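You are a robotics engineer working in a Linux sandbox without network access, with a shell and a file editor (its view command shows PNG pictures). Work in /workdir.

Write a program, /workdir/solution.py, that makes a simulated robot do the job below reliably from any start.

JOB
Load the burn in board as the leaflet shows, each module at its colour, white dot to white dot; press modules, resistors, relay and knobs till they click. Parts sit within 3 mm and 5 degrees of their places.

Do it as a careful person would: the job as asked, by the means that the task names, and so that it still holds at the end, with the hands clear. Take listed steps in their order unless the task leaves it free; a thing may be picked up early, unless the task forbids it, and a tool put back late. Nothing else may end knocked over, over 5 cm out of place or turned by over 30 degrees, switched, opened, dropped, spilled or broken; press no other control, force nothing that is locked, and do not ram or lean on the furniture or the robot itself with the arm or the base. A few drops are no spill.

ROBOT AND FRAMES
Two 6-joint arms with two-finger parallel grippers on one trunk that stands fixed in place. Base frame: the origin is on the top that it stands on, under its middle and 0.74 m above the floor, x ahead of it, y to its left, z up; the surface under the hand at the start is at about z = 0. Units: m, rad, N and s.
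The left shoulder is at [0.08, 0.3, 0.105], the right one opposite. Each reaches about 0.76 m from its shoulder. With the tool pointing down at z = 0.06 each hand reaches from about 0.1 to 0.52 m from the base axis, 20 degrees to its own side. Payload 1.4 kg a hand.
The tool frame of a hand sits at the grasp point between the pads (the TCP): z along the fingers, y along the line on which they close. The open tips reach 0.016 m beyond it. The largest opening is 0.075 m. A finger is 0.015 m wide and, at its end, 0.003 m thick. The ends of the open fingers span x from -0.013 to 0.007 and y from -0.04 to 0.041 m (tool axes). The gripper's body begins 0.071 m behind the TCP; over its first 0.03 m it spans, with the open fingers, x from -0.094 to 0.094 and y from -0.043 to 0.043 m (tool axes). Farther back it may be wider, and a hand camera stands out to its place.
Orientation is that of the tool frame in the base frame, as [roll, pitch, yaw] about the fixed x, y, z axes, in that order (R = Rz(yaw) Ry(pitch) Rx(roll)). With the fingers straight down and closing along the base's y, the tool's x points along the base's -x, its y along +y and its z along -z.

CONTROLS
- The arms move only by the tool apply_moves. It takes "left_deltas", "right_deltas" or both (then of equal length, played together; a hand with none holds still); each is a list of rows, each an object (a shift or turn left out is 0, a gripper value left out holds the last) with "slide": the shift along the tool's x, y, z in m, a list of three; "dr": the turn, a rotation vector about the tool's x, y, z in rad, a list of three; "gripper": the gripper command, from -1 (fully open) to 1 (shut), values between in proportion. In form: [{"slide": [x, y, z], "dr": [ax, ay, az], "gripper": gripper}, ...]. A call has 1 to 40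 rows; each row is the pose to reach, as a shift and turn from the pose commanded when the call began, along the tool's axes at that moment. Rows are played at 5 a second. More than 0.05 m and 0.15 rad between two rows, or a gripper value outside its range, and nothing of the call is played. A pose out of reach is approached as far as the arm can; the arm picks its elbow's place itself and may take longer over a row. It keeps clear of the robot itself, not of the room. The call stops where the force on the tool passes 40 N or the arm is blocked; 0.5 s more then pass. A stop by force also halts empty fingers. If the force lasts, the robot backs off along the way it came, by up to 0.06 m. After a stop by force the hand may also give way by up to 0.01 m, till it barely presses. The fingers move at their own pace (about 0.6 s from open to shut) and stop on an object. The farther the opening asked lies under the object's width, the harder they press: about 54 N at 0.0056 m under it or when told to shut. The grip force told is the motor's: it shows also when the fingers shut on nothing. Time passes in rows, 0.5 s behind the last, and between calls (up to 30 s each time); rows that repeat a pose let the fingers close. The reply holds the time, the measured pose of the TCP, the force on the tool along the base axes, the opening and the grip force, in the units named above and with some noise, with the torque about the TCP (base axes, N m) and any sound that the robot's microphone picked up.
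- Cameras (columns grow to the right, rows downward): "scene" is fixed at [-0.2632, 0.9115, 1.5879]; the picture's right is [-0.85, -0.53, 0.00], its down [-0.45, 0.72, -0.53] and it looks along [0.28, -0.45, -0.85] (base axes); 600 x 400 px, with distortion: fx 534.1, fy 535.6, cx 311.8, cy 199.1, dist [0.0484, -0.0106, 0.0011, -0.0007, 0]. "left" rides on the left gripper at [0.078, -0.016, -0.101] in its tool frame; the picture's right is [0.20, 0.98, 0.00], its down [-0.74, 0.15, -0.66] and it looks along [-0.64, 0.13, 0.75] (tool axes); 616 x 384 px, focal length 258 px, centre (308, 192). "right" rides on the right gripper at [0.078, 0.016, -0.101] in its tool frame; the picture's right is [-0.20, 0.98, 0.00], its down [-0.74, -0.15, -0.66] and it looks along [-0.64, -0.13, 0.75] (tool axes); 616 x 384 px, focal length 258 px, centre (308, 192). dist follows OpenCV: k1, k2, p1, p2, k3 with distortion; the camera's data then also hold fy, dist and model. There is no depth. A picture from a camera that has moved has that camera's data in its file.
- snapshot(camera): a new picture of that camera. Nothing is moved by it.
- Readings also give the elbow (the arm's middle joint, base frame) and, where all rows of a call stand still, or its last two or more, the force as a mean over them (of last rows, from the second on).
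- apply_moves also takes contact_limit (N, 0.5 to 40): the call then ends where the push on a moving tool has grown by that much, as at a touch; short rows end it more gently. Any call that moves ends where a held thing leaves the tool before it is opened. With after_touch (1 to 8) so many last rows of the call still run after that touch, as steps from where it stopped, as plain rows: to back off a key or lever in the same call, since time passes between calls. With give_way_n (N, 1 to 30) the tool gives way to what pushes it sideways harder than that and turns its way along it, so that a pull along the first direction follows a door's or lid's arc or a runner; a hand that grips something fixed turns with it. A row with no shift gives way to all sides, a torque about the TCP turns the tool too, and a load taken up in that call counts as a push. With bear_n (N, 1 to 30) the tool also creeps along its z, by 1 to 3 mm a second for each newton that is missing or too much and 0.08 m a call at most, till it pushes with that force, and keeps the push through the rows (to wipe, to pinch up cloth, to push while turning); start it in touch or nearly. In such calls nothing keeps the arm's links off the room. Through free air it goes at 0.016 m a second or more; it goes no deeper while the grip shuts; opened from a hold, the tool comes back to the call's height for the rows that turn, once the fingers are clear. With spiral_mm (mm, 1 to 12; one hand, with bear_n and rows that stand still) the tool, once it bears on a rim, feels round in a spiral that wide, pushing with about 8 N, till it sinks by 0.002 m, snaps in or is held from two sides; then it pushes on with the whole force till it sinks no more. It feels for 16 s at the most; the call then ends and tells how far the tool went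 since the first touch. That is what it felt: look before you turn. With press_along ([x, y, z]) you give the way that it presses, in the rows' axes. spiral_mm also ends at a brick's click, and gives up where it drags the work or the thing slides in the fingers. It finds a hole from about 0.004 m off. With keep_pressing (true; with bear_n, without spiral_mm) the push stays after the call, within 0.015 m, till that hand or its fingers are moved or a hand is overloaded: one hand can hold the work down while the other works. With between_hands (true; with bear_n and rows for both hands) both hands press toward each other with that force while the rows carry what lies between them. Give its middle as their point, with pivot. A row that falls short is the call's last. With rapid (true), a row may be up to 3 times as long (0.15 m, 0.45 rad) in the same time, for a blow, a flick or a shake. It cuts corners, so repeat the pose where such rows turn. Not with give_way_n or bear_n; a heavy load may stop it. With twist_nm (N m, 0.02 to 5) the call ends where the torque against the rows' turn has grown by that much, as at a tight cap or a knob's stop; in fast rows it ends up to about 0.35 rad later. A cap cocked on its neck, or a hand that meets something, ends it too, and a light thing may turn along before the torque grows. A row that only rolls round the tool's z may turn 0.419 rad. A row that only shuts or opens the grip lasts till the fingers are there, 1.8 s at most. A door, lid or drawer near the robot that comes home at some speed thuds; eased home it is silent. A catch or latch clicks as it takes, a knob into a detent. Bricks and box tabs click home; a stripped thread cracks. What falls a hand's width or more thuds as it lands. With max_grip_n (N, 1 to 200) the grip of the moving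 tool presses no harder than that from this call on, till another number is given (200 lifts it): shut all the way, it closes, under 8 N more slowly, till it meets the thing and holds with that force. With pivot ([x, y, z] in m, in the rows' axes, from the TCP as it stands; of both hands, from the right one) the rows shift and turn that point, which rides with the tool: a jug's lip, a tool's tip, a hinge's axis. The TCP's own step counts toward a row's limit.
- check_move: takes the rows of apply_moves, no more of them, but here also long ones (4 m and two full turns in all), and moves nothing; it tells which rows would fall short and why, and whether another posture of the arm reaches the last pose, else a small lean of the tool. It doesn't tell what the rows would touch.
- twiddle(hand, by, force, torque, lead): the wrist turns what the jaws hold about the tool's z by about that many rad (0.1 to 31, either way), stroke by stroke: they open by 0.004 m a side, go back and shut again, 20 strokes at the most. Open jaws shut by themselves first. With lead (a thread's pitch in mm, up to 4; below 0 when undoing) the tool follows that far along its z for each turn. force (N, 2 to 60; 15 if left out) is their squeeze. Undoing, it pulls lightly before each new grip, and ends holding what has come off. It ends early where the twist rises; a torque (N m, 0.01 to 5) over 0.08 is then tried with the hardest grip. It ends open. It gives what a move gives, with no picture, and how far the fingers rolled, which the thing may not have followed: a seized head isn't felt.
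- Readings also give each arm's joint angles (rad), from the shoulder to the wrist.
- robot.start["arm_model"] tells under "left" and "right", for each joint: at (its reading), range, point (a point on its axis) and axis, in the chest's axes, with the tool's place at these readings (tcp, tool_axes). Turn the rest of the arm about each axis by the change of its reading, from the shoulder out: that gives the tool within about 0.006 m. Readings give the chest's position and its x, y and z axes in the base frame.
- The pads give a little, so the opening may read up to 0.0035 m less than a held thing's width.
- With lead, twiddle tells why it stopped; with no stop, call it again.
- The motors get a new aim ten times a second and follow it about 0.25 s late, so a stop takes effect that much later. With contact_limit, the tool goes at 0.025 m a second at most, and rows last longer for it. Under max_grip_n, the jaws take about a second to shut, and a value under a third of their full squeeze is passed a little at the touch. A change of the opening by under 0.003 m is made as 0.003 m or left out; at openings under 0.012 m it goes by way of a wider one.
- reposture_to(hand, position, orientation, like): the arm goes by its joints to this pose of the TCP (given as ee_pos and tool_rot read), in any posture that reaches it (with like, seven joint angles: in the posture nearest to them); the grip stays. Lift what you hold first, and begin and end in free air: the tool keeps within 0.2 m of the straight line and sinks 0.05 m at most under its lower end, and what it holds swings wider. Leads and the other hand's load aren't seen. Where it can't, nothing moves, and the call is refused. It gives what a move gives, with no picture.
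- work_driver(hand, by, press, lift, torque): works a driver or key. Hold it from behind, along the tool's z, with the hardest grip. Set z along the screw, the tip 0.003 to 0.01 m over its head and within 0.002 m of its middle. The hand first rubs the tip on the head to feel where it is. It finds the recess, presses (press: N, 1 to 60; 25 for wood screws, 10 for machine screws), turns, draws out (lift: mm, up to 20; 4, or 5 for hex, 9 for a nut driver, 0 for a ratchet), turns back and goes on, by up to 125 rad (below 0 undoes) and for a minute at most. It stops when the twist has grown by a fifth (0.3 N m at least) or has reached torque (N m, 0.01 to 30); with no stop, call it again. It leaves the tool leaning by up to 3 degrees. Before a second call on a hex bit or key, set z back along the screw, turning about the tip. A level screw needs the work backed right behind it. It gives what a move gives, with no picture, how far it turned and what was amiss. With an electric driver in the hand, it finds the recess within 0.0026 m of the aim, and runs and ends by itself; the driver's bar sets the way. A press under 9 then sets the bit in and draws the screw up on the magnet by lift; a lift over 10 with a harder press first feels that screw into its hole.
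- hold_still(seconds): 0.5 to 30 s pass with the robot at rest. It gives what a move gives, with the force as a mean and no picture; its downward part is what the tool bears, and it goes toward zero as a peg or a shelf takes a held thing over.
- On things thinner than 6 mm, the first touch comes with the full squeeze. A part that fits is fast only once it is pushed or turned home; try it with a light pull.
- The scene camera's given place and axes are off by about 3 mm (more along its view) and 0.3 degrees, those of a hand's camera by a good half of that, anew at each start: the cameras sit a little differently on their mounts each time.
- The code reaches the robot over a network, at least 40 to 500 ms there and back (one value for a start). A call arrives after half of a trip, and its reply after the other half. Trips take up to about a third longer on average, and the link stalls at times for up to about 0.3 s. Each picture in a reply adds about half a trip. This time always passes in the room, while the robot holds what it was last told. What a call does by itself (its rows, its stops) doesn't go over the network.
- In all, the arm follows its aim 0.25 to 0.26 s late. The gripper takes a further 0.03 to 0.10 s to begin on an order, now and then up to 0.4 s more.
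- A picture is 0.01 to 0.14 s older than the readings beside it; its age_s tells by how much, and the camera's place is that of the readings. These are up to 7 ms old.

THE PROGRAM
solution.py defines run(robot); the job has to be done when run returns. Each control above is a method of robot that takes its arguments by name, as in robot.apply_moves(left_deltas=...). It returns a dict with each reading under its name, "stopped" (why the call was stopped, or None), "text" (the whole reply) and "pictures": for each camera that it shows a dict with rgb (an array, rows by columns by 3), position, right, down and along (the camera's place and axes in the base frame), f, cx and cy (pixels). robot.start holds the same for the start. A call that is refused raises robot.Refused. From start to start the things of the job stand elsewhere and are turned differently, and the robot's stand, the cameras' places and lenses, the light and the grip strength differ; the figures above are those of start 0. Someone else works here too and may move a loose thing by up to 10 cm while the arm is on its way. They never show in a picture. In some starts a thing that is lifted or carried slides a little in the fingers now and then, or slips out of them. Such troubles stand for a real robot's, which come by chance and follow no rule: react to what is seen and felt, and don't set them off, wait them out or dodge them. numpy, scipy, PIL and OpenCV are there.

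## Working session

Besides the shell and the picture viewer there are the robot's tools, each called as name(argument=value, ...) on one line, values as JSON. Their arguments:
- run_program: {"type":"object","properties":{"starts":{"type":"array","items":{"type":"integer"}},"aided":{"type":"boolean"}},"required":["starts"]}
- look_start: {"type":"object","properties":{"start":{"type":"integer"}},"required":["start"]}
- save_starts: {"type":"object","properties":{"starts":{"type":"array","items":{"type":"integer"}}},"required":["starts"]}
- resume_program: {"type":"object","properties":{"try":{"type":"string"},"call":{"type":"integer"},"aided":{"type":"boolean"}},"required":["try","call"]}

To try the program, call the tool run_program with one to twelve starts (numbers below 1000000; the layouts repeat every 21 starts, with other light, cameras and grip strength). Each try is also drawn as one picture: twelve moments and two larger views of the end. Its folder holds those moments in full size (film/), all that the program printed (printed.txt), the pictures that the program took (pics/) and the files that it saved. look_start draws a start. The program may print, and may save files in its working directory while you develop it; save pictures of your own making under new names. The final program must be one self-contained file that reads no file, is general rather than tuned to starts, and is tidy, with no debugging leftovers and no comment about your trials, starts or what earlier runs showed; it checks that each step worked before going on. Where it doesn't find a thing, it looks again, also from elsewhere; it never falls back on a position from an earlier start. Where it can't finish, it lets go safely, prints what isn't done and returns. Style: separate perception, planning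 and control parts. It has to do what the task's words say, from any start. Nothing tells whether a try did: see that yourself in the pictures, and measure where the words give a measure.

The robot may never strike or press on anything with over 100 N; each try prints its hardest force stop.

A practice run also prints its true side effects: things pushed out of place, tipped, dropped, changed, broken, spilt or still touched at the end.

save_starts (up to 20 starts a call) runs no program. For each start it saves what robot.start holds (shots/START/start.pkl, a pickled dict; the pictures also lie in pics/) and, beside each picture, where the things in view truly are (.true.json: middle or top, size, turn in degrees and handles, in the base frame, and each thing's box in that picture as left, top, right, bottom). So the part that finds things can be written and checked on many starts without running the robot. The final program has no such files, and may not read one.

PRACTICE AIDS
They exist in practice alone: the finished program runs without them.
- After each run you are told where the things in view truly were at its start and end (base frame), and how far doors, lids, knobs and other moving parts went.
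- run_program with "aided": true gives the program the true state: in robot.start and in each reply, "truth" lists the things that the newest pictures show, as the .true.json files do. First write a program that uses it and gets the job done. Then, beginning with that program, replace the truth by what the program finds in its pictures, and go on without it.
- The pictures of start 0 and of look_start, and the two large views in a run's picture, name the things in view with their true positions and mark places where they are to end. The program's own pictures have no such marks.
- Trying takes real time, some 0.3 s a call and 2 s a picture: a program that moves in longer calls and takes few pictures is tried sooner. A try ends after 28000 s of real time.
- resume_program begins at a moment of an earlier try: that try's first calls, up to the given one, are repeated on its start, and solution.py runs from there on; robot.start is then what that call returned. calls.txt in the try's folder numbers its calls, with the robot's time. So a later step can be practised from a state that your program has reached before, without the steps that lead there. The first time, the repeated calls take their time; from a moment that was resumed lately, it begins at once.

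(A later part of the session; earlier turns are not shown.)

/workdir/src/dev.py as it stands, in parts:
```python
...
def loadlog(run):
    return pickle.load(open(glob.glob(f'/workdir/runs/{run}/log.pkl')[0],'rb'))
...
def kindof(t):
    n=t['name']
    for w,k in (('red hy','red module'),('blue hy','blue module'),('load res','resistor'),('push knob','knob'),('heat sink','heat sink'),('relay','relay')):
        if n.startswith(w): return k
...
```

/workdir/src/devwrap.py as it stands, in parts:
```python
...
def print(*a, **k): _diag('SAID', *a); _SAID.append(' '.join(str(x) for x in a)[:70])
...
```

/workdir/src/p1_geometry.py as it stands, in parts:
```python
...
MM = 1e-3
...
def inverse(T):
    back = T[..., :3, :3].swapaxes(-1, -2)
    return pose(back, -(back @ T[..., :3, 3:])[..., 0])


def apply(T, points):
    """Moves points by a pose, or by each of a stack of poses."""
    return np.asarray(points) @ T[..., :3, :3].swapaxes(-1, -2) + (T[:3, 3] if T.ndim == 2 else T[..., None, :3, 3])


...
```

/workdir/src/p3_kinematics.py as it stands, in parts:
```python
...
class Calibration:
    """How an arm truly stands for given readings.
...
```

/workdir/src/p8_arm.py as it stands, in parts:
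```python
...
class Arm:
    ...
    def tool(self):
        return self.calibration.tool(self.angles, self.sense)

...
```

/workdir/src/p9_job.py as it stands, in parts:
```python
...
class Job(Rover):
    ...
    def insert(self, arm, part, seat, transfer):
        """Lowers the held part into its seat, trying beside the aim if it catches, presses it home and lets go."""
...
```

```bash
cd /workdir; cat > tmp/slide.py <<'E'
"true motion of held parts in the hand"
import sys;sys.path.insert(0,'/workdir/src')
from dev import *
for run in sys.argv[1:]:
    L=loadlog(run);calls={e['n']:e for e in L['log'] if e['kind']=='call'};last=None;out=[]
    for e in L['log']:
        if e['kind']=='plan' and e['transfer']: P=e
        if e['kind']=='view' and e['by'] in('sight','set_down'):
            r=calls[e['n']]['reply'];c=Calibration(e['hand']);c.terms=e['terms'];T=c.tool(e['angles'],e['sense']);name=P['parts'][P['part']][0]
            ts=[t for t in r.get('truth') or [] if kindof(t)==name and np.linalg.norm(t['centre']-T[:3,3])<(.05 if name!='heat sink' else .09)]
            if ts and P is not last:
                t=min(ts,key=lambda t:np.linalg.norm(t['centre']-T[:3,3]));nom=inverse(P['transfer']['grip']);d=(apply(inverse(T),t['centre'])-nom[:3,3])/MM
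                F=[f for f in L['log'] if f['kind']=='fit' and f['n']==e['n'] and f['f']=='fit_held'][0];H=e['mount']@F['pose'];f=(H-nom)[:3,3]/MM
                tl=np.degrees(np.arccos((T@nom)[2,2]));tf=np.degrees(np.arccos((T@H)[2,2]));last=P
                if np.linalg.norm(d)>3.2 or np.linalg.norm(d-f)>3 or abs(t['tilt']-tl)>6 and name!='resistor': print(run[4:],e['n'],name[:8],'true',d.round(0),'fit',f.round(0),'tilt true %d nominal %.0f fit %.0f'%(t['tilt'],tl,tf),'q %.2f %.1f'%(F['quality'],F['match']))
                else: out.append(d-f)
    print(run,len(out),'others; mean true-fit',np.mean(out,0).round(1),'sd',np.std(out,0).round(1))
E
python tmp/slide.py 014_start0 014_start1 014_start2 014_start3
```

```text
start0 61 blue mod true [10. 10.  1.] fit [-0.  0.  3.] tilt true 1 nominal 0 fit 1 q 0.84 0.4
start0 74 red modu true [ 7.  1. -1.] fit [-1. -0. -0.] tilt true 0 nominal 0 fit 0 q 0.83 0.5
start0 86 red modu true [5. 0. 0.] fit [-1. -0.  0.] tilt true 0 nominal 0 fit 0 q 0.77 0.4
start0 99 blue mod true [2. 2. 1.] fit [-1. -0.  1.] tilt true 1 nominal 0 fit 0 q 0.83 0.4
start0 111 blue mod true [6. 3. 1.] fit [-1. -0.  1.] tilt true 1 nominal 0 fit 1 q 0.79 0.3
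start0 139 resistor true [ 4. -4.  1.] fit [-1.  0. -0.] tilt true 90 nominal 90 fit 90 q 0.89 0.3
start0 155 resistor true [-13.  10.  17.] fit [1. 0. 1.] tilt true 89 nominal 10 fit 10 q 0.90 0.6
start0 174 resistor true [  3. -12.   2.] fit [ 1. -0.  1.] tilt true 10 nominal 10 fit 10 q 0.76 0.7
start0 188 resistor true [-12.  -1.   3.] fit [-1.  0. -0.] tilt true 3 nominal 2 fit 3 q 0.69 0.4
start0 606 blue mod true [ 6. 12. -1.] fit [ 1.  0. -0.] tilt true 1 nominal 1 fit 0 q 0.77 0.5
start0 632 red modu true [ 4. 11. -1.] fit [ 0. -0. -0.] tilt true 1 nominal 0 fit 1 q 0.87 0.5
start0 665 blue mod true [10. -2. -1.] fit [-1. -0.  0.] tilt true 1 nominal 0 fit 1 q 0.78 0.3
start0 691 red modu true [-10.   1.   1.] fit [ 2. -0.  1.] tilt true 2 nominal 1 fit 1 q 0.80 0.4
start0 753 red modu true [ 9. -4. -0.] fit [-1. -0.  0.] tilt true 1 nominal 0 fit 2 q 0.80 0.4
start0 775 blue mod true [ 5.  8. -1.] fit [ 1. -0.  0.] tilt true 1 nominal 0 fit 1 q 0.78 0.5
start0 800 blue mod true [-0. 10. -1.] fit [-2. -0. -1.] tilt true 3 nominal 0 fit 1 q 0.82 0.5
start0 830 red modu true [ 8. -0. -0.] fit [ 0.  0. -0.] tilt true 1 nominal 0 fit 1 q 0.79 0.4
start0 861 heat sin true [-12.   4.   5.] fit [ 0. -0.  0.] tilt true 1 nominal 0 fit 1 q 0.78 0.7
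start0 996 heat sin true [-7.  4.  2.] fit [-0. -0. -0.] tilt true 1 nominal 1 fit 1 q 0.84 0.8
start0 2761 knob true [-5.  5.  1.] fit [ 1. -0.  1.] tilt true 1 nominal 1 fit 1 q 0.80 0.9
014_start0 0 others; mean true-fit nan sd nan
start1 70 resistor true [-2.  8.  3.] fit [ 1. -0. -0.] tilt true 88 nominal 90 fit 90 q 0.67 0.4
start1 85 resistor true [ 4. 18. -3.] fit [ 1. -0. -0.] tilt true 11 nominal 10 fit 11 q 0.95 -0.1
start1 98 resistor true [ 4. 20.  1.] fit [-0. -0.  1.] tilt true 1 nominal 0 fit 1 q 0.58 0.4
start1 128 resistor true [12.  6. -1.] fit [-0. -0. -0.] tilt true 90 nominal 90 fit 90 q 0.59 0.4
start1 157 resistor true [-11.  16.  13.] fit [ 1. -0.  2.] tilt true 11 nominal 11 fit 16 q 0.96 -0.0
start1 168 resistor true [ 2. 16. -1.] fit [-0. -0.  0.] tilt true 0 nominal 0 fit 0 q 0.82 0.6
start1 203 resistor true [-1.  9.  2.] fit [-2. -0. -0.] tilt true 92 nominal 12 fit 14 q 0.67 0.5
start1 259 resistor true [ 9. 19.  1.] fit [-1.  0.  0.] tilt true 90 nominal 91 fit 88 q 0.64 0.5
start1 275 blue mod true [ 5.  2. -0.] fit [ 2.  1. -2.] tilt true 2 nominal 1 fit 1 q 0.60 0.3
start1 292 red modu true [ 7.  0. -1.] fit [ 1.  1. -2.] tilt true 1 nominal 0 fit 2 q 0.61 0.4
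start1 335 red modu true [7. 4. 1.] fit [ 1.  1. -0.] tilt true 0 nominal 0 fit 1 q 0.58 0.3
start1 353 red modu true [14. 18.  2.] fit [-1.  1. -1.] tilt true 4 nominal 0 fit 3 q 0.62 0.4
start1 367 red modu true [16. 11.  0.] fit [ 1.  1. -0.] tilt true 0 nominal 0 fit 0 q 0.62 0.4
start1 381 blue mod true [12. 19.  0.] fit [ 1.  1. -0.] tilt true 1 nominal 0 fit 1 q 0.58 0.4
start1 400 blue mod true [11.  5. -1.] fit [ 3.  1. -0.] tilt true 1 nominal 1 fit 1 q 0.63 0.5
start1 413 blue mod true [13. 20. -0.] fit [ 1.  1. -0.] tilt true 1 nominal 0 fit 1 q 0.56 0.4
start1 430 blue mod true [ 9.  5. -2.] fit [ 2.  1. -2.] tilt true 0 nominal 0 fit 0 q 0.66 0.4
start1 444 blue mod true [12. 20.  2.] fit [1. 1. 0.] tilt true 1 nominal 0 fit 1 q 0.55 0.4
start1 460 blue mod true [13.  5. -0.] fit [ 5.  1. -0.] tilt true 0 nominal 1 fit 1 q 0.58 0.4
start1 474 blue mod true [13. 20.  1.] fit [ 1.  1. -0.] tilt true 1 nominal 0 fit 1 q 0.56 0.4
start1 490 red modu true [10. 16.  1.] fit [1. 1. 0.] tilt true 1 nominal 0 fit 1 q 0.60 0.4
start1 506 blue mod true [-14.  11.  -1.] fit [ 0.  1. -0.] tilt true 0 nominal 0 fit 0 q 0.61 0.4
start1 522 red modu true [ 7.  2. -0.] fit [-0.  1. -1.] tilt true 0 nominal 0 fit 1 q 0.69 0.4
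start1 539 red modu true [ 9. 17. -2.] fit [-1.  1. -1.] tilt true 1 nominal 1 fit 1 q 0.66 0.4
start1 569 red modu true [ 9. -1. -1.] fit [1. 1. 0.] tilt true 0 nominal 0 fit 1 q 0.59 0.3
start1 582 red modu true [16. 15.  0.] fit [1. 1. 0.] tilt true 0 nominal 1 fit 1 q 0.61 0.4
start1 673 blue mod true [15. -3.  2.] fit [1. 1. 0.] tilt true 1 nominal 0 fit 0 q 0.62 0.3
start1 708 red modu true [ 5. -1.  1.] fit [-0.  1. -3.] tilt true 1 nominal 0 fit 1 q 0.67 0.3
start1 724 red modu true [-13.   2.  -2.] fit [ 1. -0.  1.] tilt true 1 nominal 0 fit 2 q 0.79 0.4
start1 758 blue mod true [5. 6. 3.] fit [1. 1. 1.] tilt true 1 nominal 0 fit 1 q 0.59 0.6
start1 774 blue mod true [-14.  -0.  -2.] fit [-1. -0.  0.] tilt true 1 nominal 0 fit 2 q 0.81 0.4
start1 798 red modu true [ 3.  8. -0.] fit [ 0.  1. -0.] tilt true 1 nominal 0 fit 0 q 0.71 0.4
start1 815 red modu true [-13.  -2.  -2.] fit [ 0. -0. -0.] tilt true 2 nominal 0 fit 2 q 0.77 0.4
start1 844 red modu true [11. -2. -0.] fit [ 0.  1. -1.] tilt true 1 nominal 1 fit 1 q 0.60 0.4
start1 874 blue mod true [-1. 16.  2.] fit [ 1.  1. -0.] tilt true 1 nominal 1 fit 0 q 0.73 0.5
start1 902 blue mod true [ 2. 11. -4.] fit [ 2. -0. -2.] tilt true 1 nominal 0 fit 1 q 0.75 0.5
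start1 927 blue mod true [ 3. 11. -1.] fit [ 3.  0. -0.] tilt true 0 nominal 0 fit 0 q 0.79 0.5
start1 954 red modu true [-10.  -3.  -1.] fit [1. 0. 1.] tilt true 3 nominal 0 fit 3 q 0.82 0.4
start1 976 heat sin true [-13.   3.   0.] fit [-0. -0. -0.] tilt true 1 nominal 1 fit 1 q 0.83 0.5
start1 1010 heat sin true [-11.   1.   0.] fit [-0.  0.  1.] tilt true 1 nominal 0 fit 0 q 0.83 0.6
start1 1037 knob true [-10. -10.  -2.] fit [0. 0. 0.] tilt true 1 nominal 0 fit 0 q 0.68 0.9
start1 1063 knob true [-17.   0. -11.] fit [0. 0. 0.] tilt true 1 nominal 0 fit 1 q 0.91 0.9
start1 1074 knob true [-10.  11.  -2.] fit [ 0. -0.  0.] tilt true 0 nominal 0 fit 0 q 0.77 0.9
014_start1 0 others; mean true-fit nan sd nan
start2 64 resistor true [-14.  -6.  -1.] fit [-0. -0.  1.] tilt true 90 nominal 90 fit 90 q 0.85 0.6
start2 75 resistor true [-10.   2.   8.] fit [-11.  -0. -11.] tilt true 10 nominal 11 fit 18 q 0.45 -0.1
start2 87 resistor true [-8. -8.  1.] fit [-1.  0. -0.] tilt true 0 nominal 0 fit 1 q 0.79 0.1
start2 119 resistor true [-9. -6.  3.] fit [5. 0. 3.] tilt true 90 nominal 90 fit 90 q 0.88 0.7
start2 130 resistor true [-7.  1.  9.] fit [-11.   0. -10.] tilt true 10 nominal 11 fit 13 q 0.20 -0.0
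start2 142 resistor true [-6. -6. -1.] fit [-1. -0. -2.] tilt true 2 nominal 2 fit 2 q 0.85 0.3
start2 175 resistor true [-11.   1.   1.] fit [ 0. -0.  1.] tilt true 90 nominal 90 fit 90 q 0.85 0.6
start2 191 resistor true [-6.  1. -5.] fit [-1. -0. -0.] tilt true 91 nominal 10 fit 11 q 0.96 0.7
start2 202 resistor true [-7.  6. -6.] fit [0. 0. 0.] tilt true 1 nominal 89 fit 89 q 0.87 0.9
start2 273 blue mod true [-5.  6. -1.] fit [ 0. -0.  0.] tilt true 3 nominal 1 fit 1 q 0.75 0.3
start2 303 red modu true [-6. -6.  1.] fit [ 0. -0.  0.] tilt true 1 nominal 1 fit 1 q 0.75 0.4
start2 333 blue mod true [-11.   3.  -1.] fit [-1.  0.  0.] tilt true 1 nominal 0 fit 0 q 0.79 0.3
start2 347 blue mod true [ 6. -3. -2.] fit [ 1.  0. -1.] tilt true 3 nominal 0 fit 3 q 0.78 0.4
start2 372 blue mod true [-4. -8.  3.] fit [2. 0. 2.] tilt true 0 nominal 0 fit 1 q 0.80 0.5
start2 405 red modu true [-0.  6.  1.] fit [ 0. -0.  1.] tilt true 2 nominal 0 fit 0 q 0.74 0.0
start2 420 red modu true [-2. -5. -1.] fit [ 1.  0. -0.] tilt true 1 nominal 0 fit 0 q 0.80 0.5
start2 447 red modu true [  1. -13.  -3.] fit [-3. -0. -0.] tilt true 3 nominal 1 fit 3 q 0.62 0.7
start2 459 red modu true [-5.  6. -0.] fit [-1.  0. -0.] tilt true 1 nominal 0 fit 1 q 0.73 0.3
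start2 491 blue mod true [-14.  -7.   0.] fit [-2.  0.  1.] tilt true 1 nominal 1 fit 1 q 0.77 0.2
start2 504 blue mod true [-4.  5.  1.] fit [ 1. -0.  1.] tilt true 1 nominal 0 fit 2 q 0.76 0.3
start2 532 blue mod true [-0.  3.  5.] fit [-0. -0.  1.] tilt true 2 nominal 0 fit 3 q 0.67 0.5
start2 545 blue mod true [ 4. -4. -0.] fit [-1.  0. -1.] tilt true 0 nominal 0 fit 1 q 0.76 0.4
start2 582 red modu true [ 8.  5. -1.] fit [ 1. -0.  1.] tilt true 1 nominal 1 fit 1 q 0.68 0.8
start2 597 red modu true [2. 2. 1.] fit [ 0. -0. -1.] tilt true 2 nominal 1 fit 3 q 0.71 0.0
start2 627 heat sin true [ 8. -6. -3.] fit [ 1.  0. -1.] tilt true 1 nominal 1 fit 1 q 0.74 0.4
start2 650 heat sin true [ 6. -6.  0.] fit [ 0.  0. -1.] tilt true 0 nominal 1 fit 0 q 0.80 0.7
start2 721 knob true [ 3. -9.  0.] fit [ 1. -0.  1.] tilt true 1 nominal 1 fit 8 q 0.66 0.9
start2 801 knob true [ 2. -4. -0.] fit [-0. -0. -0.] tilt true 0 nominal 1 fit 1 q 0.78 0.9
014_start2 0 others; mean true-fit nan sd nan
start3 59 resistor true [ 7. -3. -2.] fit [0. 0. 1.] tilt true 89 nominal 90 fit 90 q 0.80 0.5
start3 72 resistor true [ 4. -4.  1.] fit [-1. -0. -0.] tilt true 90 nominal 10 fit 10 q 0.79 0.7
start3 94 resistor true [ 4. -0.  2.] fit [-1. -0. -0.] tilt true 1 nominal 89 fit 89 q 0.73 0.9
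start3 122 blue mod true [-3. -2.  1.] fit [-1. -0.  1.] tilt true 2 nominal 1 fit 1 q 0.76 0.4
start3 135 red modu true [-3. -4. -1.] fit [-1.  0.  1.] tilt true 2 nominal 0 fit 3 q 0.78 0.4
start3 146 red modu true [-1. -5.  3.] fit [ 0. -0.  2.] tilt true 1 nominal 0 fit 2 q 0.72 0.3
start3 162 blue mod true [-1. -3.  3.] fit [ 1. -0.  1.] tilt true 2 nominal 0 fit 1 q 0.63 0.4
start3 174 red modu true [ 2. -2.  2.] fit [ 2.  0. -0.] tilt true 1 nominal 1 fit 1 q 0.83 0.3
start3 200 resistor true [-2. -1. -1.] fit [1. 0. 0.] tilt true 91 nominal 11 fit 12 q 0.96 0.7
start3 215 resistor true [ 6.  6. -5.] fit [ 1.  0. -1.] tilt true 89 nominal 0 fit 1 q 0.76 -0.2
start3 239 heat sin true [ 4. -2. -0.] fit [-0. -0. -0.] tilt true 1 nominal 1 fit 0 q 0.80 0.7
start3 250 heat sin true [ 3. -3. -0.] fit [-0. -0.  0.] tilt true 1 nominal 0 fit 0 q 0.83 0.7
start3 262 heat sin true [ 5. -3.  0.] fit [-0. -0.  0.] tilt true 1 nominal 1 fit 1 q 0.84 0.6
start3 273 heat sin true [ 4. -4. -1.] fit [-0.  0. -0.] tilt true 1 nominal 0 fit 0 q 0.83 0.7
start3 285 heat sin true [ 4. -3. -1.] fit [ 0.  0. -0.] tilt true 1 nominal 0 fit 0 q 0.81 0.7
start3 296 heat sin true [ 3. -4. -1.] fit [-0. -0. -1.] tilt true 1 nominal 1 fit 1 q 0.83 0.7
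start3 307 heat sin true [ 3. -4.  0.] fit [0. 0. 0.] tilt true 1 nominal 0 fit 0 q 0.83 0.8
start3 318 heat sin true [ 3. -4. -1.] fit [-0. -0. -0.] tilt true 1 nominal 1 fit 1 q 0.83 0.7
start3 331 heat sin true [ 3. -3. -1.] fit [-0. -0. -0.] tilt true 0 nominal 0 fit 1 q 0.84 0.7
start3 345 heat sin true [ 4. -4. -1.] fit [-0.  0. -0.] tilt true 0 nominal 1 fit 0 q 0.81 0.7
start3 356 heat sin true [ 4. -4. -0.] fit [-0. -0. -0.] tilt true 1 nominal 0 fit 1 q 0.84 0.7
start3 370 heat sin true [ 4. -4.  0.] fit [-0. -0.  1.] tilt true 1 nominal 1 fit 1 q 0.83 0.8
start3 382 heat sin true [ 3. -3. -1.] fit [ 0. -0.  0.] tilt true 0 nominal 0 fit 0 q 0.84 0.7
start3 396 heat sin true [ 2. -4. -1.] fit [-0.  0. -0.] tilt true 1 nominal 0 fit 1 q 0.81 0.7
start3 407 heat sin true [ 2. -4. -1.] fit [-0. -0.  0.] tilt true 0 nominal 0 fit 0 q 0.84 0.7
start3 419 heat sin true [ 3. -4. -1.] fit [-0. -0.  0.] tilt true 0 nominal 0 fit 1 q 0.84 0.8
start3 477 blue mod true [-2. -0. -1.] fit [ 1. -0. -0.] tilt true 1 nominal 1 fit 1 q 0.78 0.3
start3 495 red modu true [-6. -3. -4.] fit [ 0.  0. -1.] tilt true 0 nominal 0 fit 1 q 0.75 0.2
start3 528 blue mod true [ 5. -5. -2.] fit [ 2. -0. -1.] tilt true 1 nominal 0 fit 1 q 0.78 0.4
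start3 568 red modu true [-2. -4. -1.] fit [ 2. -0.  0.] tilt true 1 nominal 0 fit 1 q 0.79 0.3
start3 604 red modu true [-4. -6. -1.] fit [1. 0. 1.] tilt true 8 nominal 0 fit 1 q 0.44 0.3
start3 626 red modu true [ 4. -5.  0.] fit [ 0.  0. -1.] tilt true 1 nominal 1 fit 2 q 0.82 0.5
start3 657 red modu true [-4. -2. -1.] fit [-1. -0. -0.] tilt true 2 nominal 1 fit 1 q 0.69 0.3
start3 788 blue mod true [-5. -3.  1.] fit [-0. -0.  2.] tilt true 2 nominal 1 fit 2 q 0.70 0.2
start3 1088 blue mod true [ 7. -6. -7.] fit [ 1.  0. -3.] tilt true 1 nominal 1 fit 4 q 0.67 0.4
start3 1106 blue mod true [ 5. -6. -2.] fit [ 1. -0. -1.] tilt true 2 nominal 1 fit 4 q 0.81 0.4
start3 1172 blue mod true [6. 4. 1.] fit [ 1.  0. -1.] tilt true 3 nominal 0 fit 3 q 0.77 0.3
start3 1207 red modu true [11. -7.  2.] fit [ 5. -0.  1.] tilt true 1 nominal 1 fit 2 q 0.76 0.5
start3 1300 heat sin true [-11.  -4.   2.] fit [-3. -0. -1.] tilt true 3 nominal 2 fit 2 q 0.72 0.2
start3 1332 heat sin true [ 4.  3. -0.] fit [-0.  0. -0.] tilt true 2 nominal 1 fit 1 q 0.63 0.4
start3 1401 knob true [ 0. -7. -1.] fit [2. 0. 1.] tilt true 1 nominal 1 fit 3 q 0.81 0.9
start3 1646 knob true [ 3. -5.  1.] fit [ 2. -0.  2.] tilt true 1 nominal 2 fit 8 q 0.65 0.8
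start3 1683 knob true [-4. -4. -2.] fit [-1. -0. -1.] tilt true 1 nominal 0 fit 1 q 0.75 0.9
start3 1709 knob true [-2. -4.  5.] fit [2. 0. 1.] tilt true 2 nominal 1 fit 1 q 0.70 0.6
start3 1735 knob true [ 3. -4. -1.] fit [-1. -0. -1.] tilt true 1 nominal 2 fit 2 q 0.61 0.9
start3 1998 knob true [ 3. -5.  0.] fit [0. 0. 0.] tilt true 0 nominal 0 fit 1 q 0.68 0.9
014_start3 2 others; mean true-fit [ 0.4 -1.1 -0.2] sd [0.4 1.  0.2]
numpy/_core/fromnumeric.py:3860: RuntimeWarning: Mean of empty slice.
  return _methods._mean(a, axis=axis, dtype=dtype,
numpy/_core/_methods.py:144: RuntimeWarning: invalid value encountered in scalar divide
  ret = ret.dtype.type(ret / rcount)
numpy/_core/_methods.py:222: RuntimeWarning: Degrees of freedom <= 0 for slice
  ret = _var(a, axis=axis, dtype=dtype, out=out, ddof=ddof,
numpy/_core/_methods.py:180: RuntimeWarning: invalid value encountered in divide
  arrmean = um.true_divide(arrmean, div, out=arrmean,
numpy/_core/_methods.py:214: RuntimeWarning: invalid value encountered in scalar divide
  ret = ret.dtype.type(ret / rcount)
```

```bash
cd /workdir && wc -l src/*.py && cat mk.sh && cat src/p1_geometry.py src/p2_models.py
```

```text
   106 src/dev.py
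    92 src/devwrap.py
    35 src/exp1.py
    34 src/exp2.py
    27 src/exp3.py
    16 src/exp4.py
    64 src/exp5.py
    27 src/exp6.py
    80 src/explib.py
    22 src/fake.py
   228 src/p1_geometry.py
   249 src/p2_models.py
   170 src/p3_kinematics.py
   232 src/p4_vision.py
   117 src/p5_perceive.py
   349 src/p5b_parts.py
   184 src/p6_paths.py
   238 src/p7_grips.py
   187 src/p8_arm.py
   520 src/p9_job.py
  2977 total
#!/bin/bash
# mk.sh [extra main]  -> solution.py with development logging
cd /workdir; cat src/p[0-9]*.py $@ src/devwrap.py > solution.py; python -c "import ast;ast.parse(open('solution.py').read())"
"""Loads the burn in board as its leaflet shows.

The order is the leaflet's: resistors, relay, back row of modules, front row, heat sinks, knobs.
The file has four parts: geometry and models, perception, planning, control.
"""
import copy
import itertools
import re
from dataclasses import dataclass, field, replace
from functools import lru_cache

import cv2
import numpy as np
from scipy.optimize import least_squares
from scipy.spatial import ConvexHull
from scipy.spatial.transform import Rotation

MM = 1e-3
DEG = np.pi / 180
HANDS = ("left", "right")
SIDE = {"left": 1, "right": -1}
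UP = np.array([0.0, 0.0, 1.0])


# ======================================================================================
# Geometry: rigid poses as 4 x 4 matrices
# ======================================================================================

def pose(rotation=None, position=(0, 0, 0)):
    rotation = np.eye(3) if rotation is None else rotation
    T = np.tile(np.eye(4), np.broadcast_shapes(np.shape(rotation)[:-2], np.shape(position)[:-1]) + (1, 1))
    T[..., :3, :3], T[..., :3, 3] = rotation, position
    return T


def shift(x=0.0, y=0.0, z=0.0):
    return pose(None, (x, y, z))


def turn(axis, angle):
    """Poses turned about the x (0), y (1) or z (2) axis; the angle may be an array."""
    T = np.tile(np.eye(4), np.shape(angle) + (1, 1))
    i, j = (axis + 1) % 3, (axis + 2) % 3
    T[..., i, i] = T[..., j, j] = np.cos(angle)
    T[..., j, i] = np.sin(angle)
    T[..., i, j] = -T[..., j, i]
    return T


def planar(x, y, yaw, z=0.0):
    return shift(x, y, z) @ turn(2, yaw)


def inverse(T):
    back = T[..., :3, :3].swapaxes(-1, -2)
    return pose(back, -(back @ T[..., :3, 3:])[..., 0])


def apply(T, points):
    """Moves points by a pose, or by each of a stack of poses."""
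    return np.asarray(points) @ T[..., :3, :3].swapaxes(-1, -2) + (T[:3, 3] if T.ndim == 2 else T[..., None, :3, 3])


def from_vector(v):
    """Pose from a shift and a rotation vector."""
    v = np.array(v, float)
    return pose(Rotation.from_rotvec(v[..., 3:]).as_matrix(), v[..., :3])


def to_vector(T):
    return np.concatenate([T[..., :3, 3], Rotation.from_matrix(T[..., :3, :3]).as_rotvec()], axis=-1)


def between(A, B, share):
    """The pose that lies this share of the way from A to B."""
    return A @ from_vector(np.multiply.outer(share, to_vector(inverse(A) @ B)))


def gap(A, B):
    """Distance and angle between two poses."""
    cosine = ((A[..., :3, :3] * B[..., :3, :3]).sum((-1, -2)) - 1) / 2
    return np.linalg.norm(A[..., :3, 3] - B[..., :3, 3], axis=-1), np.arccos(np.clip(cosine, -1, 1))


def adjoint(T):
    """Turns a small move given in T's frame into the same move given in the outer frame."""
    R, (x, y, z) = T[:3, :3], T[:3, 3]
    return np.block([[R, np.array([[0, -z, y], [z, 0, -x], [-y, x, 0]]) @ R], [np.zeros((3, 3)), R]])


def spread(*sigmas):
    """Information matrix of independent errors."""
    return np.diag(1 / np.square(sigmas))


def unit(v):
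    v = np.asarray(v, float)
    return v / np.maximum(np.linalg.norm(v, axis=-1, keepdims=True), 1e-12)


def heading(v):
    return np.arctan2(v[..., 1], v[..., 0])


def levelled(T):
    """The same pose, tipped until its most upright axis is plumb."""
    k = np.argmax(np.abs(T[2, :3]))
    axis = T[:3, k] * np.sign(T[2, k])
    tip = unit(np.cross(axis, UP)) * np.arccos(np.clip(axis[2], -1, 1))
    return pose(Rotation.from_rotvec(tip).as_matrix() @ T[:3, :3], T[:3, 3])


class Shape:
    """A thing's convex solids, which hide and block, and its edges, which show in pictures.

    An edge sample holds a point, a tangent, the normals of the two faces that meet there, the way
    out of the marked area, the sign of the step in brightness that way (0 if unknown), and whether
    it lies on a round face, where it shows only as part of the outline.
    """

    PLANES = 10

    def __init__(self, spacing=2 * MM):
        self.spacing = spacing
        self.hulls = []
        self.planes = np.zeros((0, self.PLANES, 4))
        self.edges = np.zeros((0, 17))
        self.patches = {}

    def solid(self, corners):
        corners = np.asarray(corners, float)
        planes = np.unique(ConvexHull(corners).equations.round(6), axis=0)
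        planes = planes[np.arange(self.PLANES) % len(planes)]
        self.hulls.append(corners)
        self.planes = np.concatenate([self.planes, planes[None]])

    def line(self, a, b, n1, n2=None, out=None, step=0, smooth=False, count=None):
        a, b = np.asarray(a, float), np.asarray(b, float)
        n2 = n1 if n2 is None else n2
        out = unit(np.add(n1, n2)) if out is None else out
        count = count or max(1, int(np.linalg.norm(b - a) / self.spacing))
        points = a + np.outer((np.arange(count) + 0.5) / count, b - a)
        rest = np.r_[unit(b - a), n1, n2, out, step, smooth]
        self.edges = np.vstack([self.edges, np.hstack([points, np.tile(rest, (count, 1))])])

    def block(self, outline, z0, z1):
        """An upright solid whose edges are not used."""
        self.solid([(x, y, z) for x, y in outline[::max(1, len(outline) // 8)] for z in (z0, z1)])

    def prism(self, outline, z0, z1, top=True, foot=True, smooth=False, solid=True):
        """An upright prism with its edges, on a counter-clockwise outline."""
        if solid:
            self.block(outline, z0, z1)
        following = np.roll(outline, -1, axis=0)
        normals = unit([(b[1] - a[1], a[0] - b[0], 0) for a, b in zip(outline, following)])
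        for k, (a, b) in enumerate(zip(outline, following)):
            if top:
                self.line((*a, z1), (*b, z1), normals[k], UP)
            if foot:
                self.line((*a, z0), (*b, z0), normals[k], -UP)
            self.line((*a, z0), (*a, z1), normals[k], normals[k - 1], smooth=smooth)

    def mark(self, outline, z, step):
        """A flat mark that faces up; step is -1 if it is brighter than what lies around it."""
        outline = np.asarray(outline, float)
        for a, b in zip(outline, np.roll(outline, -1, axis=0)):
            self.line((*a, z), (*b, z), UP, out=unit((b[1] - a[1], a[0] - b[0], 0)), step=step)

    def paint(self, colour, points, normal, area):
        """Notes that these points of a face have a colour; a negative area says that they lack it."""
        points = np.asarray(points, float)
        rows = np.c_[points, np.broadcast_to(normal, points.shape), np.full(len(points), area)]
        self.patches[colour] = np.vstack([self.patches.get(colour, np.zeros((0, 7))), rows])

    def paint_box(self, colour, low, high, faces="xyz", pitch=3.5 * MM, weight=1.0, spare=None):
        """Paints faces of a box, but not the points for which spare is true."""
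        counts = np.maximum(np.round(np.subtract(high, low) / pitch), 1).astype(int)
        steps = np.subtract(high, low) / counts
        ticks = [a + (np.arange(n) + 0.5) * d for a, n, d in zip(low, counts, steps)]
        for axis, sign in itertools.product(range(3), (-1, 1)):
            if "xyz"[axis] in faces or "- +"[sign + 1] + "XYZ"[axis] in faces:
                grid = [[high[k] if sign > 0 else low[k]] if k == axis else ticks[k] for k in range(3)]
                points = np.array(list(itertools.product(*grid)))
                points = points if spare is None else points[~spare(points)]
                self.paint(colour, points, np.eye(3)[axis] * sign, weight * np.prod(np.delete(steps, axis)))

    def include(self, other, T, with_edges):
        """Takes in another shape that stands at T; what lies under that loses its colour."""
        planes, turned = moved_planes(other.planes, T), np.kron(np.eye(4), T[:3, :3].T)
        for colour, rows in self.patches.items():
            self.patches[colour] = rows[~hidden(rows[:, :3], 10 * UP, planes, -MM)]
        for colour, rows in other.patches.items():
            self.paint(colour, apply(T, rows[:, :3]), rows[:, 3:6] @ T[:3, :3].T, rows[:, 6])
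        edges = np.c_[apply(T, other.edges[:, :3]), other.edges[:, 3:15] @ turned, other.edges[:, 15:]]
        self.edges = np.vstack([self.edges, edges]) if with_edges else self.edges
        self.planes = np.concatenate([self.planes, planes])
        self.hulls += [apply(T, corners) for corners in other.hulls]


def circle(x, y, radius, count):
    angles = np.arange(count) * 2 * np.pi / count
    radius = radius * 2 / (1 + np.cos(np.pi / count))
    return np.c_[x + radius * np.cos(angles), y + radius * np.sin(angles)]


def rectangle(x, y, width, depth):
    return np.array([(-1, -1), (1, -1), (1, 1), (-1, 1)]) * (width / 2, depth / 2) + (x, y)


def moved_planes(planes, T):
    normals = planes[..., :3] @ T[:3, :3].T
    return np.concatenate([normals, planes[..., 3:] - normals @ T[:3, 3:]], axis=-1)


def hidden(points, eye, planes, skin=0.3 * MM):
    """Which points a convex solid hides from the eye."""
    result = np.zeros(len(points), bool)
    for solid in planes:
        at_point = points @ solid[:, :3].T + solid[:, 3] + skin
        at_eye = solid[:, :3] @ eye + solid[:, 3] + skin
        near = np.flatnonzero(~(at_point[:, at_eye > 0] > 0).any(1))
        at_point = at_point[near]
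        crossing = at_point / (at_point - at_eye + 1e-12)
        enter = np.where(at_point > 0, crossing, 0).max(1, initial=0)
        leave = np.where(at_eye > 0, crossing, 1).min(1, initial=1)
        result[near[enter < leave]] = True
    return result



# ======================================================================================
# Models of the things, in millimetres where they are given as plain numbers
# ======================================================================================

BOARD_TOP = 20 * MM
COLUMNS = np.array([-72, -24, 24, 72]) * MM
ROWS = np.array([16, -52]) * MM
RESISTOR_ROW, RELAY_COLUMN, POST_COLUMN = 72 * MM, 114 * MM, 108 * MM
SOCKET_FLOOR, SOCKET_RIM, SOCKET_WALL = 4 * MM, 9 * MM, 3.4 * MM
POST_SHOULDER, PIN_TOP = 21 * MM, 37 * MM
MARK_OFFSET, DOT_OFFSET, PATCH_OFFSET = -28.4 * MM, -10.5 * MM, 6 * MM
FINGER_TIP = 15 * MM
WIDEST = 75 * MM
BENCH_BACK, BENCH_SIDE, MAT_TOP = 0.37, 0.51, 6 * MM
BENCH_COLOUR = np.array([80, 90, 102])


def mm(*values):
    return np.array(values, float) * MM


def board_shape():
    """The empty board: x runs along its rows, y from its front to its back, z is 0 on the green top."""
    board = Shape(6 * MM)
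    sockets = [(x, y, *mm(26, 40), 9 * MM, 9, -0.2 * MM) for y in ROWS for x in COLUMNS]
    sockets += [(x, RESISTOR_ROW, *mm(28, 12), 10 * MM, 2, -0.9 * MM) for x in COLUMNS]
    sockets += [(RELAY_COLUMN, RESISTOR_ROW, *mm(22, 22), 7 * MM, 5, 0.4 * MM)]
    x, y = np.mgrid[-129:130:6, -87:92:6].reshape(2, -1) * MM
    face = np.c_[x, y, 0 * x] + np.random.default_rng(0).uniform(-2, 2, (len(x), 3)) * mm(1, 1, 0)
    black, marked = np.zeros(len(face), bool), np.zeros(len(face), bool)
    for x, y, width, depth, contact_x, contacts, contact_y in sockets:
        outer = np.array([width, depth]) + 2 * SOCKET_WALL
        board.prism(rectangle(x, y, *outer), 0, SOCKET_RIM, solid=False)
        for side in (-1, 1):
            board.block(rectangle(x + side * (outer[0] - 3 * MM) / 2, y, 3 * MM, outer[1]), 0, SOCKET_RIM)
            board.block(rectangle(x, y + side * (outer[1] - 3 * MM) / 2, outer[0], 3 * MM), 0, SOCKET_RIM)
            for step in (np.arange(contacts) - (contacts - 1) / 2) * 4.2 * MM:
                board.mark(rectangle(x + side * contact_x, y + contact_y + step, *mm(4.35, 1.82)), SOCKET_FLOOR, -1)
        black |= (np.abs(face[:, :2] - (x, y)) < outer / 2).all(1)
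    for x, y in itertools.product(COLUMNS, ROWS):
        board.mark(circle(x + DOT_OFFSET, y + MARK_OFFSET, 3.73 * MM, 12), 0, -1)
        board.mark(rectangle(x + PATCH_OFFSET, y + MARK_OFFSET, *mm(21.2, 10.6)), 0, -1)
        marked |= (np.abs(face[:, :2] - (x + MM, y + MARK_OFFSET)) < mm(15.5, 5)).all(1)
    for x, y in mm((-120, 80), (120, -80), (-120, -80)):
        board.mark(circle(x, y, 4.6 * MM, 12), 0, -1)
    for y in mm(90, -86.15):
        board.mark(rectangle(0, y, *mm(252, 2.3)), 0, -1)
    board.prism(rectangle(*mm(0, 1.85, 263.9, 183.8)), -MM, 0, foot=False)
    board.prism(rectangle(*mm(0, 1, 274.9, 188.9)), -BOARD_TOP, -2.9 * MM, foot=False)
    board.spacing = 1.5 * MM
    for x, y in itertools.product((-POST_COLUMN, POST_COLUMN), ROWS):
        board.prism(circle(x, y, 2.95 * MM, 16), *mm(26, 35.5), top=False, foot=False, smooth=True, solid=False)
        board.block(circle(x, y, 5.3 * MM, 8), 0, POST_SHOULDER)
        board.block(circle(x, y, 2.9 * MM, 8), POST_SHOULDER, PIN_TOP - 0.3 * MM)
    board.paint("green", face[~black & ~marked], UP, 36 * MM ** 2)
    board.paint("socket", face[black] + 5 * MM * UP, UP, 36 * MM ** 2)
    return board


@lru_cache(maxsize=None)
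def hand_shape(opening_mm):
    """The gripper in its tool frame; its edges are the outline of the fingers as its camera sees them."""
    hand = Shape(2.5 * MM)
    sections = [(14.4, -6, 2.6), (-13, -29, 7.4), (-52, -68, 23.7), (-72, -94, 28)]
    for side in (-1, 1):
        def point(x, out, z):
            return mm(x, side * (opening_mm / 2 + out), z)

        for pair in zip(sections, sections[1:]):
            hand.solid([point(x, out, z) for z, back, thick in pair for x in (6.6, back) for out in (0, thick)])
        outer = [point(6.43, 2.57, 13.66), point(6.43, 7.37, -12.99), point(6.43, 23.66, -52)]
        inner = [point(6.43, 0, 14.31), point(-5.17, 0, 14.31), point(-20.23, 0.11, -3), point(-44.87, 1.9, -30)]
        for corners, outward in ((outer, side), (inner, -side)):
            for a, b in zip(corners, corners[1:]):
                hand.line(a, b, (1, 0, 0), out=(0, outward, 0), step=1)
    hand.block(rectangle(*mm(-42.5, 0, 103, 86)), -0.12, -0.06)
    return hand


@dataclass
class Lettering:
    """A line of print on a part: its frame, with z out of the face, and its half length and height."""
    text: str
    frame: np.ndarray
    half: np.ndarray


@dataclass(eq=False)
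class Kind:
    """A kind of part. Its frame lies at its middle, with the axes of the board once it is in place.

    same_use holds the turns after which it still fits its seat, same_look those that only its print
    tells apart, lies the ways it can lie on the bench; entry is how far it goes into its seat.
    """
    name: str
    colour: str
    half: np.ndarray
    shape: Shape
    count: int
    same_use: np.ndarray
    same_look: np.ndarray
    lies: np.ndarray
    entry: float
    lettering: Lettering = None


FACES_UP = np.array([np.eye(4), turn(0, -np.pi / 2), turn(1, np.pi / 2), turn(0, np.pi / 2), turn(1, -np.pi / 2), turn(0, np.pi)]).round()


def box_turns(half):
    """The turns that map a box with these half sizes onto itself, the identity first."""
    turns = pose(Rotation.create_group("O").as_matrix().round(), np.zeros(3))
    turns = turns[np.argsort(-np.trace(turns, axis1=1, axis2=2), kind="stable")]
    return turns[np.abs(np.abs(turns[:, :3, :3]) @ half - half).max(1) < 0.5 * MM]


def module_shape(colour):
    shape = Shape(2.5 * MM)
    body, lid, dot = rectangle(*mm(0, 0, 26, 40)), rectangle(*mm(0, 3.58, 16.5, 27.6)), mm(-8.08, -15.43)
    shape.block(body, *mm(-8.5, 3.5))
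    shape.prism(body, *mm(-7.4, 3.4), solid=False)
    shape.block(lid, *mm(3.5, 8.3))
    shape.mark(lid, 8.05 * MM, -1)
    shape.mark(circle(*dot, 3.57 * MM, 12), 4.25 * MM, -1)

    def covered(points):
        under_lid = (np.abs(points[:, :2] - mm(0, 3.6)) < mm(9.5, 15)).all(1)
        return (points[:, 2] > 3.4 * MM) & (under_lid | (np.linalg.norm(points[:, :2] - dot, axis=1) < 4 * MM))

    shape.paint_box(colour, mm(-13, -20, -8.5), mm(13, 20, 3.5), spare=covered)
    shape.paint_box("white", mm(-8.3, -10.2, 3.5), mm(8.3, 17.4, 8.3), "+Z")
    shape.paint("white", np.c_[circle(*dot, 2 * MM, 4), [4.25 * MM] * 4], UP, 20 * MM ** 2)
    return shape


def plain_shape(colour, half):
    shape = Shape(2.5 * MM)
    shape.prism(rectangle(0, 0, *2 * half[:2]), -half[2], half[2])
    shape.paint_box(colour, -half, half)
    return shape


def knob_shape(radius=8 * MM, half=9 * MM):
    shape = Shape(3 * MM)
    shape.block(circle(0, 0, radius, 8), -half, half)
    shape.prism(circle(0, 0, radius - 0.1 * MM, 24), 0.6 * MM - half, half - 0.6 * MM, smooth=True, solid=False)
    ring = np.c_[circle(0, 0, 1, 16), np.zeros(16)]
    for z in np.linspace(-0.8, 0.8, 5) * half:
        shape.paint("black", ring * radius + z * UP, ring, radius * half * np.pi / 20)
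    for side, share in itertools.product((-1, 1), (0.5, 0.87)):
        shape.paint("black", ring * radius * share + side * half * UP, side * UP, np.pi * radius ** 2 / 32)
    return shape


def sink_shape():
    shape = Shape(4 * MM)
    plate, top, fin, end, hole = mm(-5.7, 10.5, 79.7, 118, 3.56)
    shape.block(rectangle(0, 0, 2 * end, 30 * MM), -top, plate)
    for y in mm(-13.6, -4.53, 4.53, 13.6):
        shape.block(rectangle(0, y, 2 * fin, 2.82 * MM), plate, top)
        shape.mark(rectangle(0, y, 2 * fin, 2.82 * MM), top, -1)
        shape.paint_box("white", (-fin, y - 1.4 * MM, plate), (fin, y + 1.4 * MM, top), "+Z", 6 * MM)
    for side in (-1, 1):
        shape.mark(circle(side * POST_COLUMN, 0, hole, 16), plate, 1)
        shape.line((side * end, -15 * MM, plate), (side * end, 15 * MM, plate), UP, out=(side, 0, 0), step=-1, count=12)
        for y in mm(-15, 15):
            shape.line((side * fin, y, plate), (side * end, y, plate), UP, out=(0, np.sign(y), 0), step=-1)
        low, high = sorted([side * (fin + 4 * MM), side * end])
        shape.paint_box("white", (low, -15 * MM, -top), (high, 15 * MM, plate), "+Z", 4 * MM,
                        spare=lambda points: np.hypot(np.abs(points[:, 0]) - POST_COLUMN, points[:, 1]) < hole + MM)
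    return shape


def part_kinds():
    single, both_ways, round_about = (turn(2, np.arange(n) * 2 * np.pi / n) for n in (1, 2, 24))
    resistor, relay, module, knob, sink = mm((14, 6, 14), (11, 11, 16), (13, 20, 8.5), (8, 8, 9), (118, 15, 10.5))
    depth, two_ways = SOCKET_RIM - SOCKET_FLOOR, FACES_UP[:2]
    return (Kind("resistor", "white", resistor, plain_shape("white", resistor), 4, single, box_turns(resistor), two_ways,
                 depth, Lettering("5W 47R", shift(*mm(0, -6, 4.2)) @ turn(0, np.pi / 2), mm(10.5, 2))),
            Kind("relay", "yellow", relay, plain_shape("yellow", relay), 1, single, box_turns(relay), two_ways,
                 depth, Lettering("RELAY", shift(z=16 * MM), mm(8, 1.85))),
            Kind("red module", "red", module, module_shape("red"), 4, single, single, FACES_UP, depth),
            Kind("blue module", "blue", module, module_shape("blue"), 4, single, single, FACES_UP, depth),
            Kind("heat sink", "white", sink, sink_shape(), 2, both_ways, both_ways, single, PIN_TOP - POST_SHOULDER),
            Kind("knob", "black", knob, knob_shape(), 4, round_about, round_about, two_ways, 11 * MM))


def stand_shape():
    """The robot's own mast and bases."""
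    shape = Shape()
    shape.block(circle(0.015, 0, 0.055, 8), 0, 0.09)
    shape.block(circle(0.01, 0, 0.035, 8), 0, 0.6)
    for side in (-1, 1):
        shape.block(circle(0.06, 0.3 * side, 0.045, 8), 0, 0.15)
        shape.block(rectangle(0.06, 0.3 * side, 0.08, 0.205), 0, 0.004)
    return shape


@lru_cache(maxsize=None)
def surroundings_shape(slack=0.0):
    """The wall and the neighbours' gear, from the middle of the bench; slack is how well that is known."""
    shape = Shape()
    shape.block(rectangle(BENCH_BACK + 0.2 - slack, 0, 0.4, 2), 0, 1.0)
    for side in (-1, 1):
        shape.block(rectangle(0, (BENCH_SIDE + 0.25 - slack) * side, 1.2, 0.5), 0, 0.085)
        shape.block(rectangle(0.3 - slack, (BENCH_SIDE + 0.26 - slack) * side, 0.5, 0.5), 0, 0.4)
    return shape


def unseen_shape(slack=0.0):
    """Where parts and the leaflet may stand as long as they have not been found."""
    shape = Shape()
    shape.block(rectangle(0, 0, 1.2, 1.6), 0, 0.06)
    shape.solid([(x - slack, y, z) for y in (-0.32 - slack, 0.32 + slack)
                 for x, z in ((0.16, 0), (0.25, 0.32), (0.5, 0.32), (0.5, 0))])
    return shape


def leaflet_shape():
    """The leaflet on its stand; x runs back from the middle of its lower edge."""
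    shape = Shape()
    shape.solid([(x, y, z) for y in mm(-210, 210) for x, z in mm((0, 0), (0, 5), (149, 263), (165, 263), (165, 0))])
    lean, y = np.array([0.5, 0, 0.866]), np.arange(-205, 206, 10)
    sheet = [(up, across, 1) for up in (4, 12) for across in y]
    sheet += [(up, side * across, sign) for up in (4, 12, 25) for side in (-1, 1)
              for across, sign in ((198, 4), (206, 4), (216, -4), (226, -4))]
    for up, across, weight in sheet:
        shape.paint("white", [mm(0, across, 5) + lean * up * MM], UP, weight)
    for x in (-6, -14):
        shape.paint("white", np.c_[x + 0 * y, y, 0 * y] * MM, UP, -1)
    return shape


def mat_shape():
    shape = Shape()
    shape.block(rectangle(*mm(0, 0, 252, 172)), 0, MAT_TOP)
    x, y = np.mgrid[-140:141:10, -100:101:10].reshape(2, -1)
    inside = (np.abs(x) < 125) & (np.abs(y) < 85)
    for part, weight in ((inside, 1), (~inside, -1)):
        shape.paint("pink", np.c_[x * MM, y * MM, MAT_TOP + 0 * x][part], UP, weight)
    return shape


BOARD, LEAFLET, MAT, STAND = board_shape(), leaflet_shape(), mat_shape(), stand_shape()
RESISTOR, RELAY, RED_MODULE, BLUE_MODULE, SINK, KNOB = part_kinds()
MODULES = (RED_MODULE, BLUE_MODULE)
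KINDS = (SINK, *MODULES, RELAY, RESISTOR, KNOB)
```

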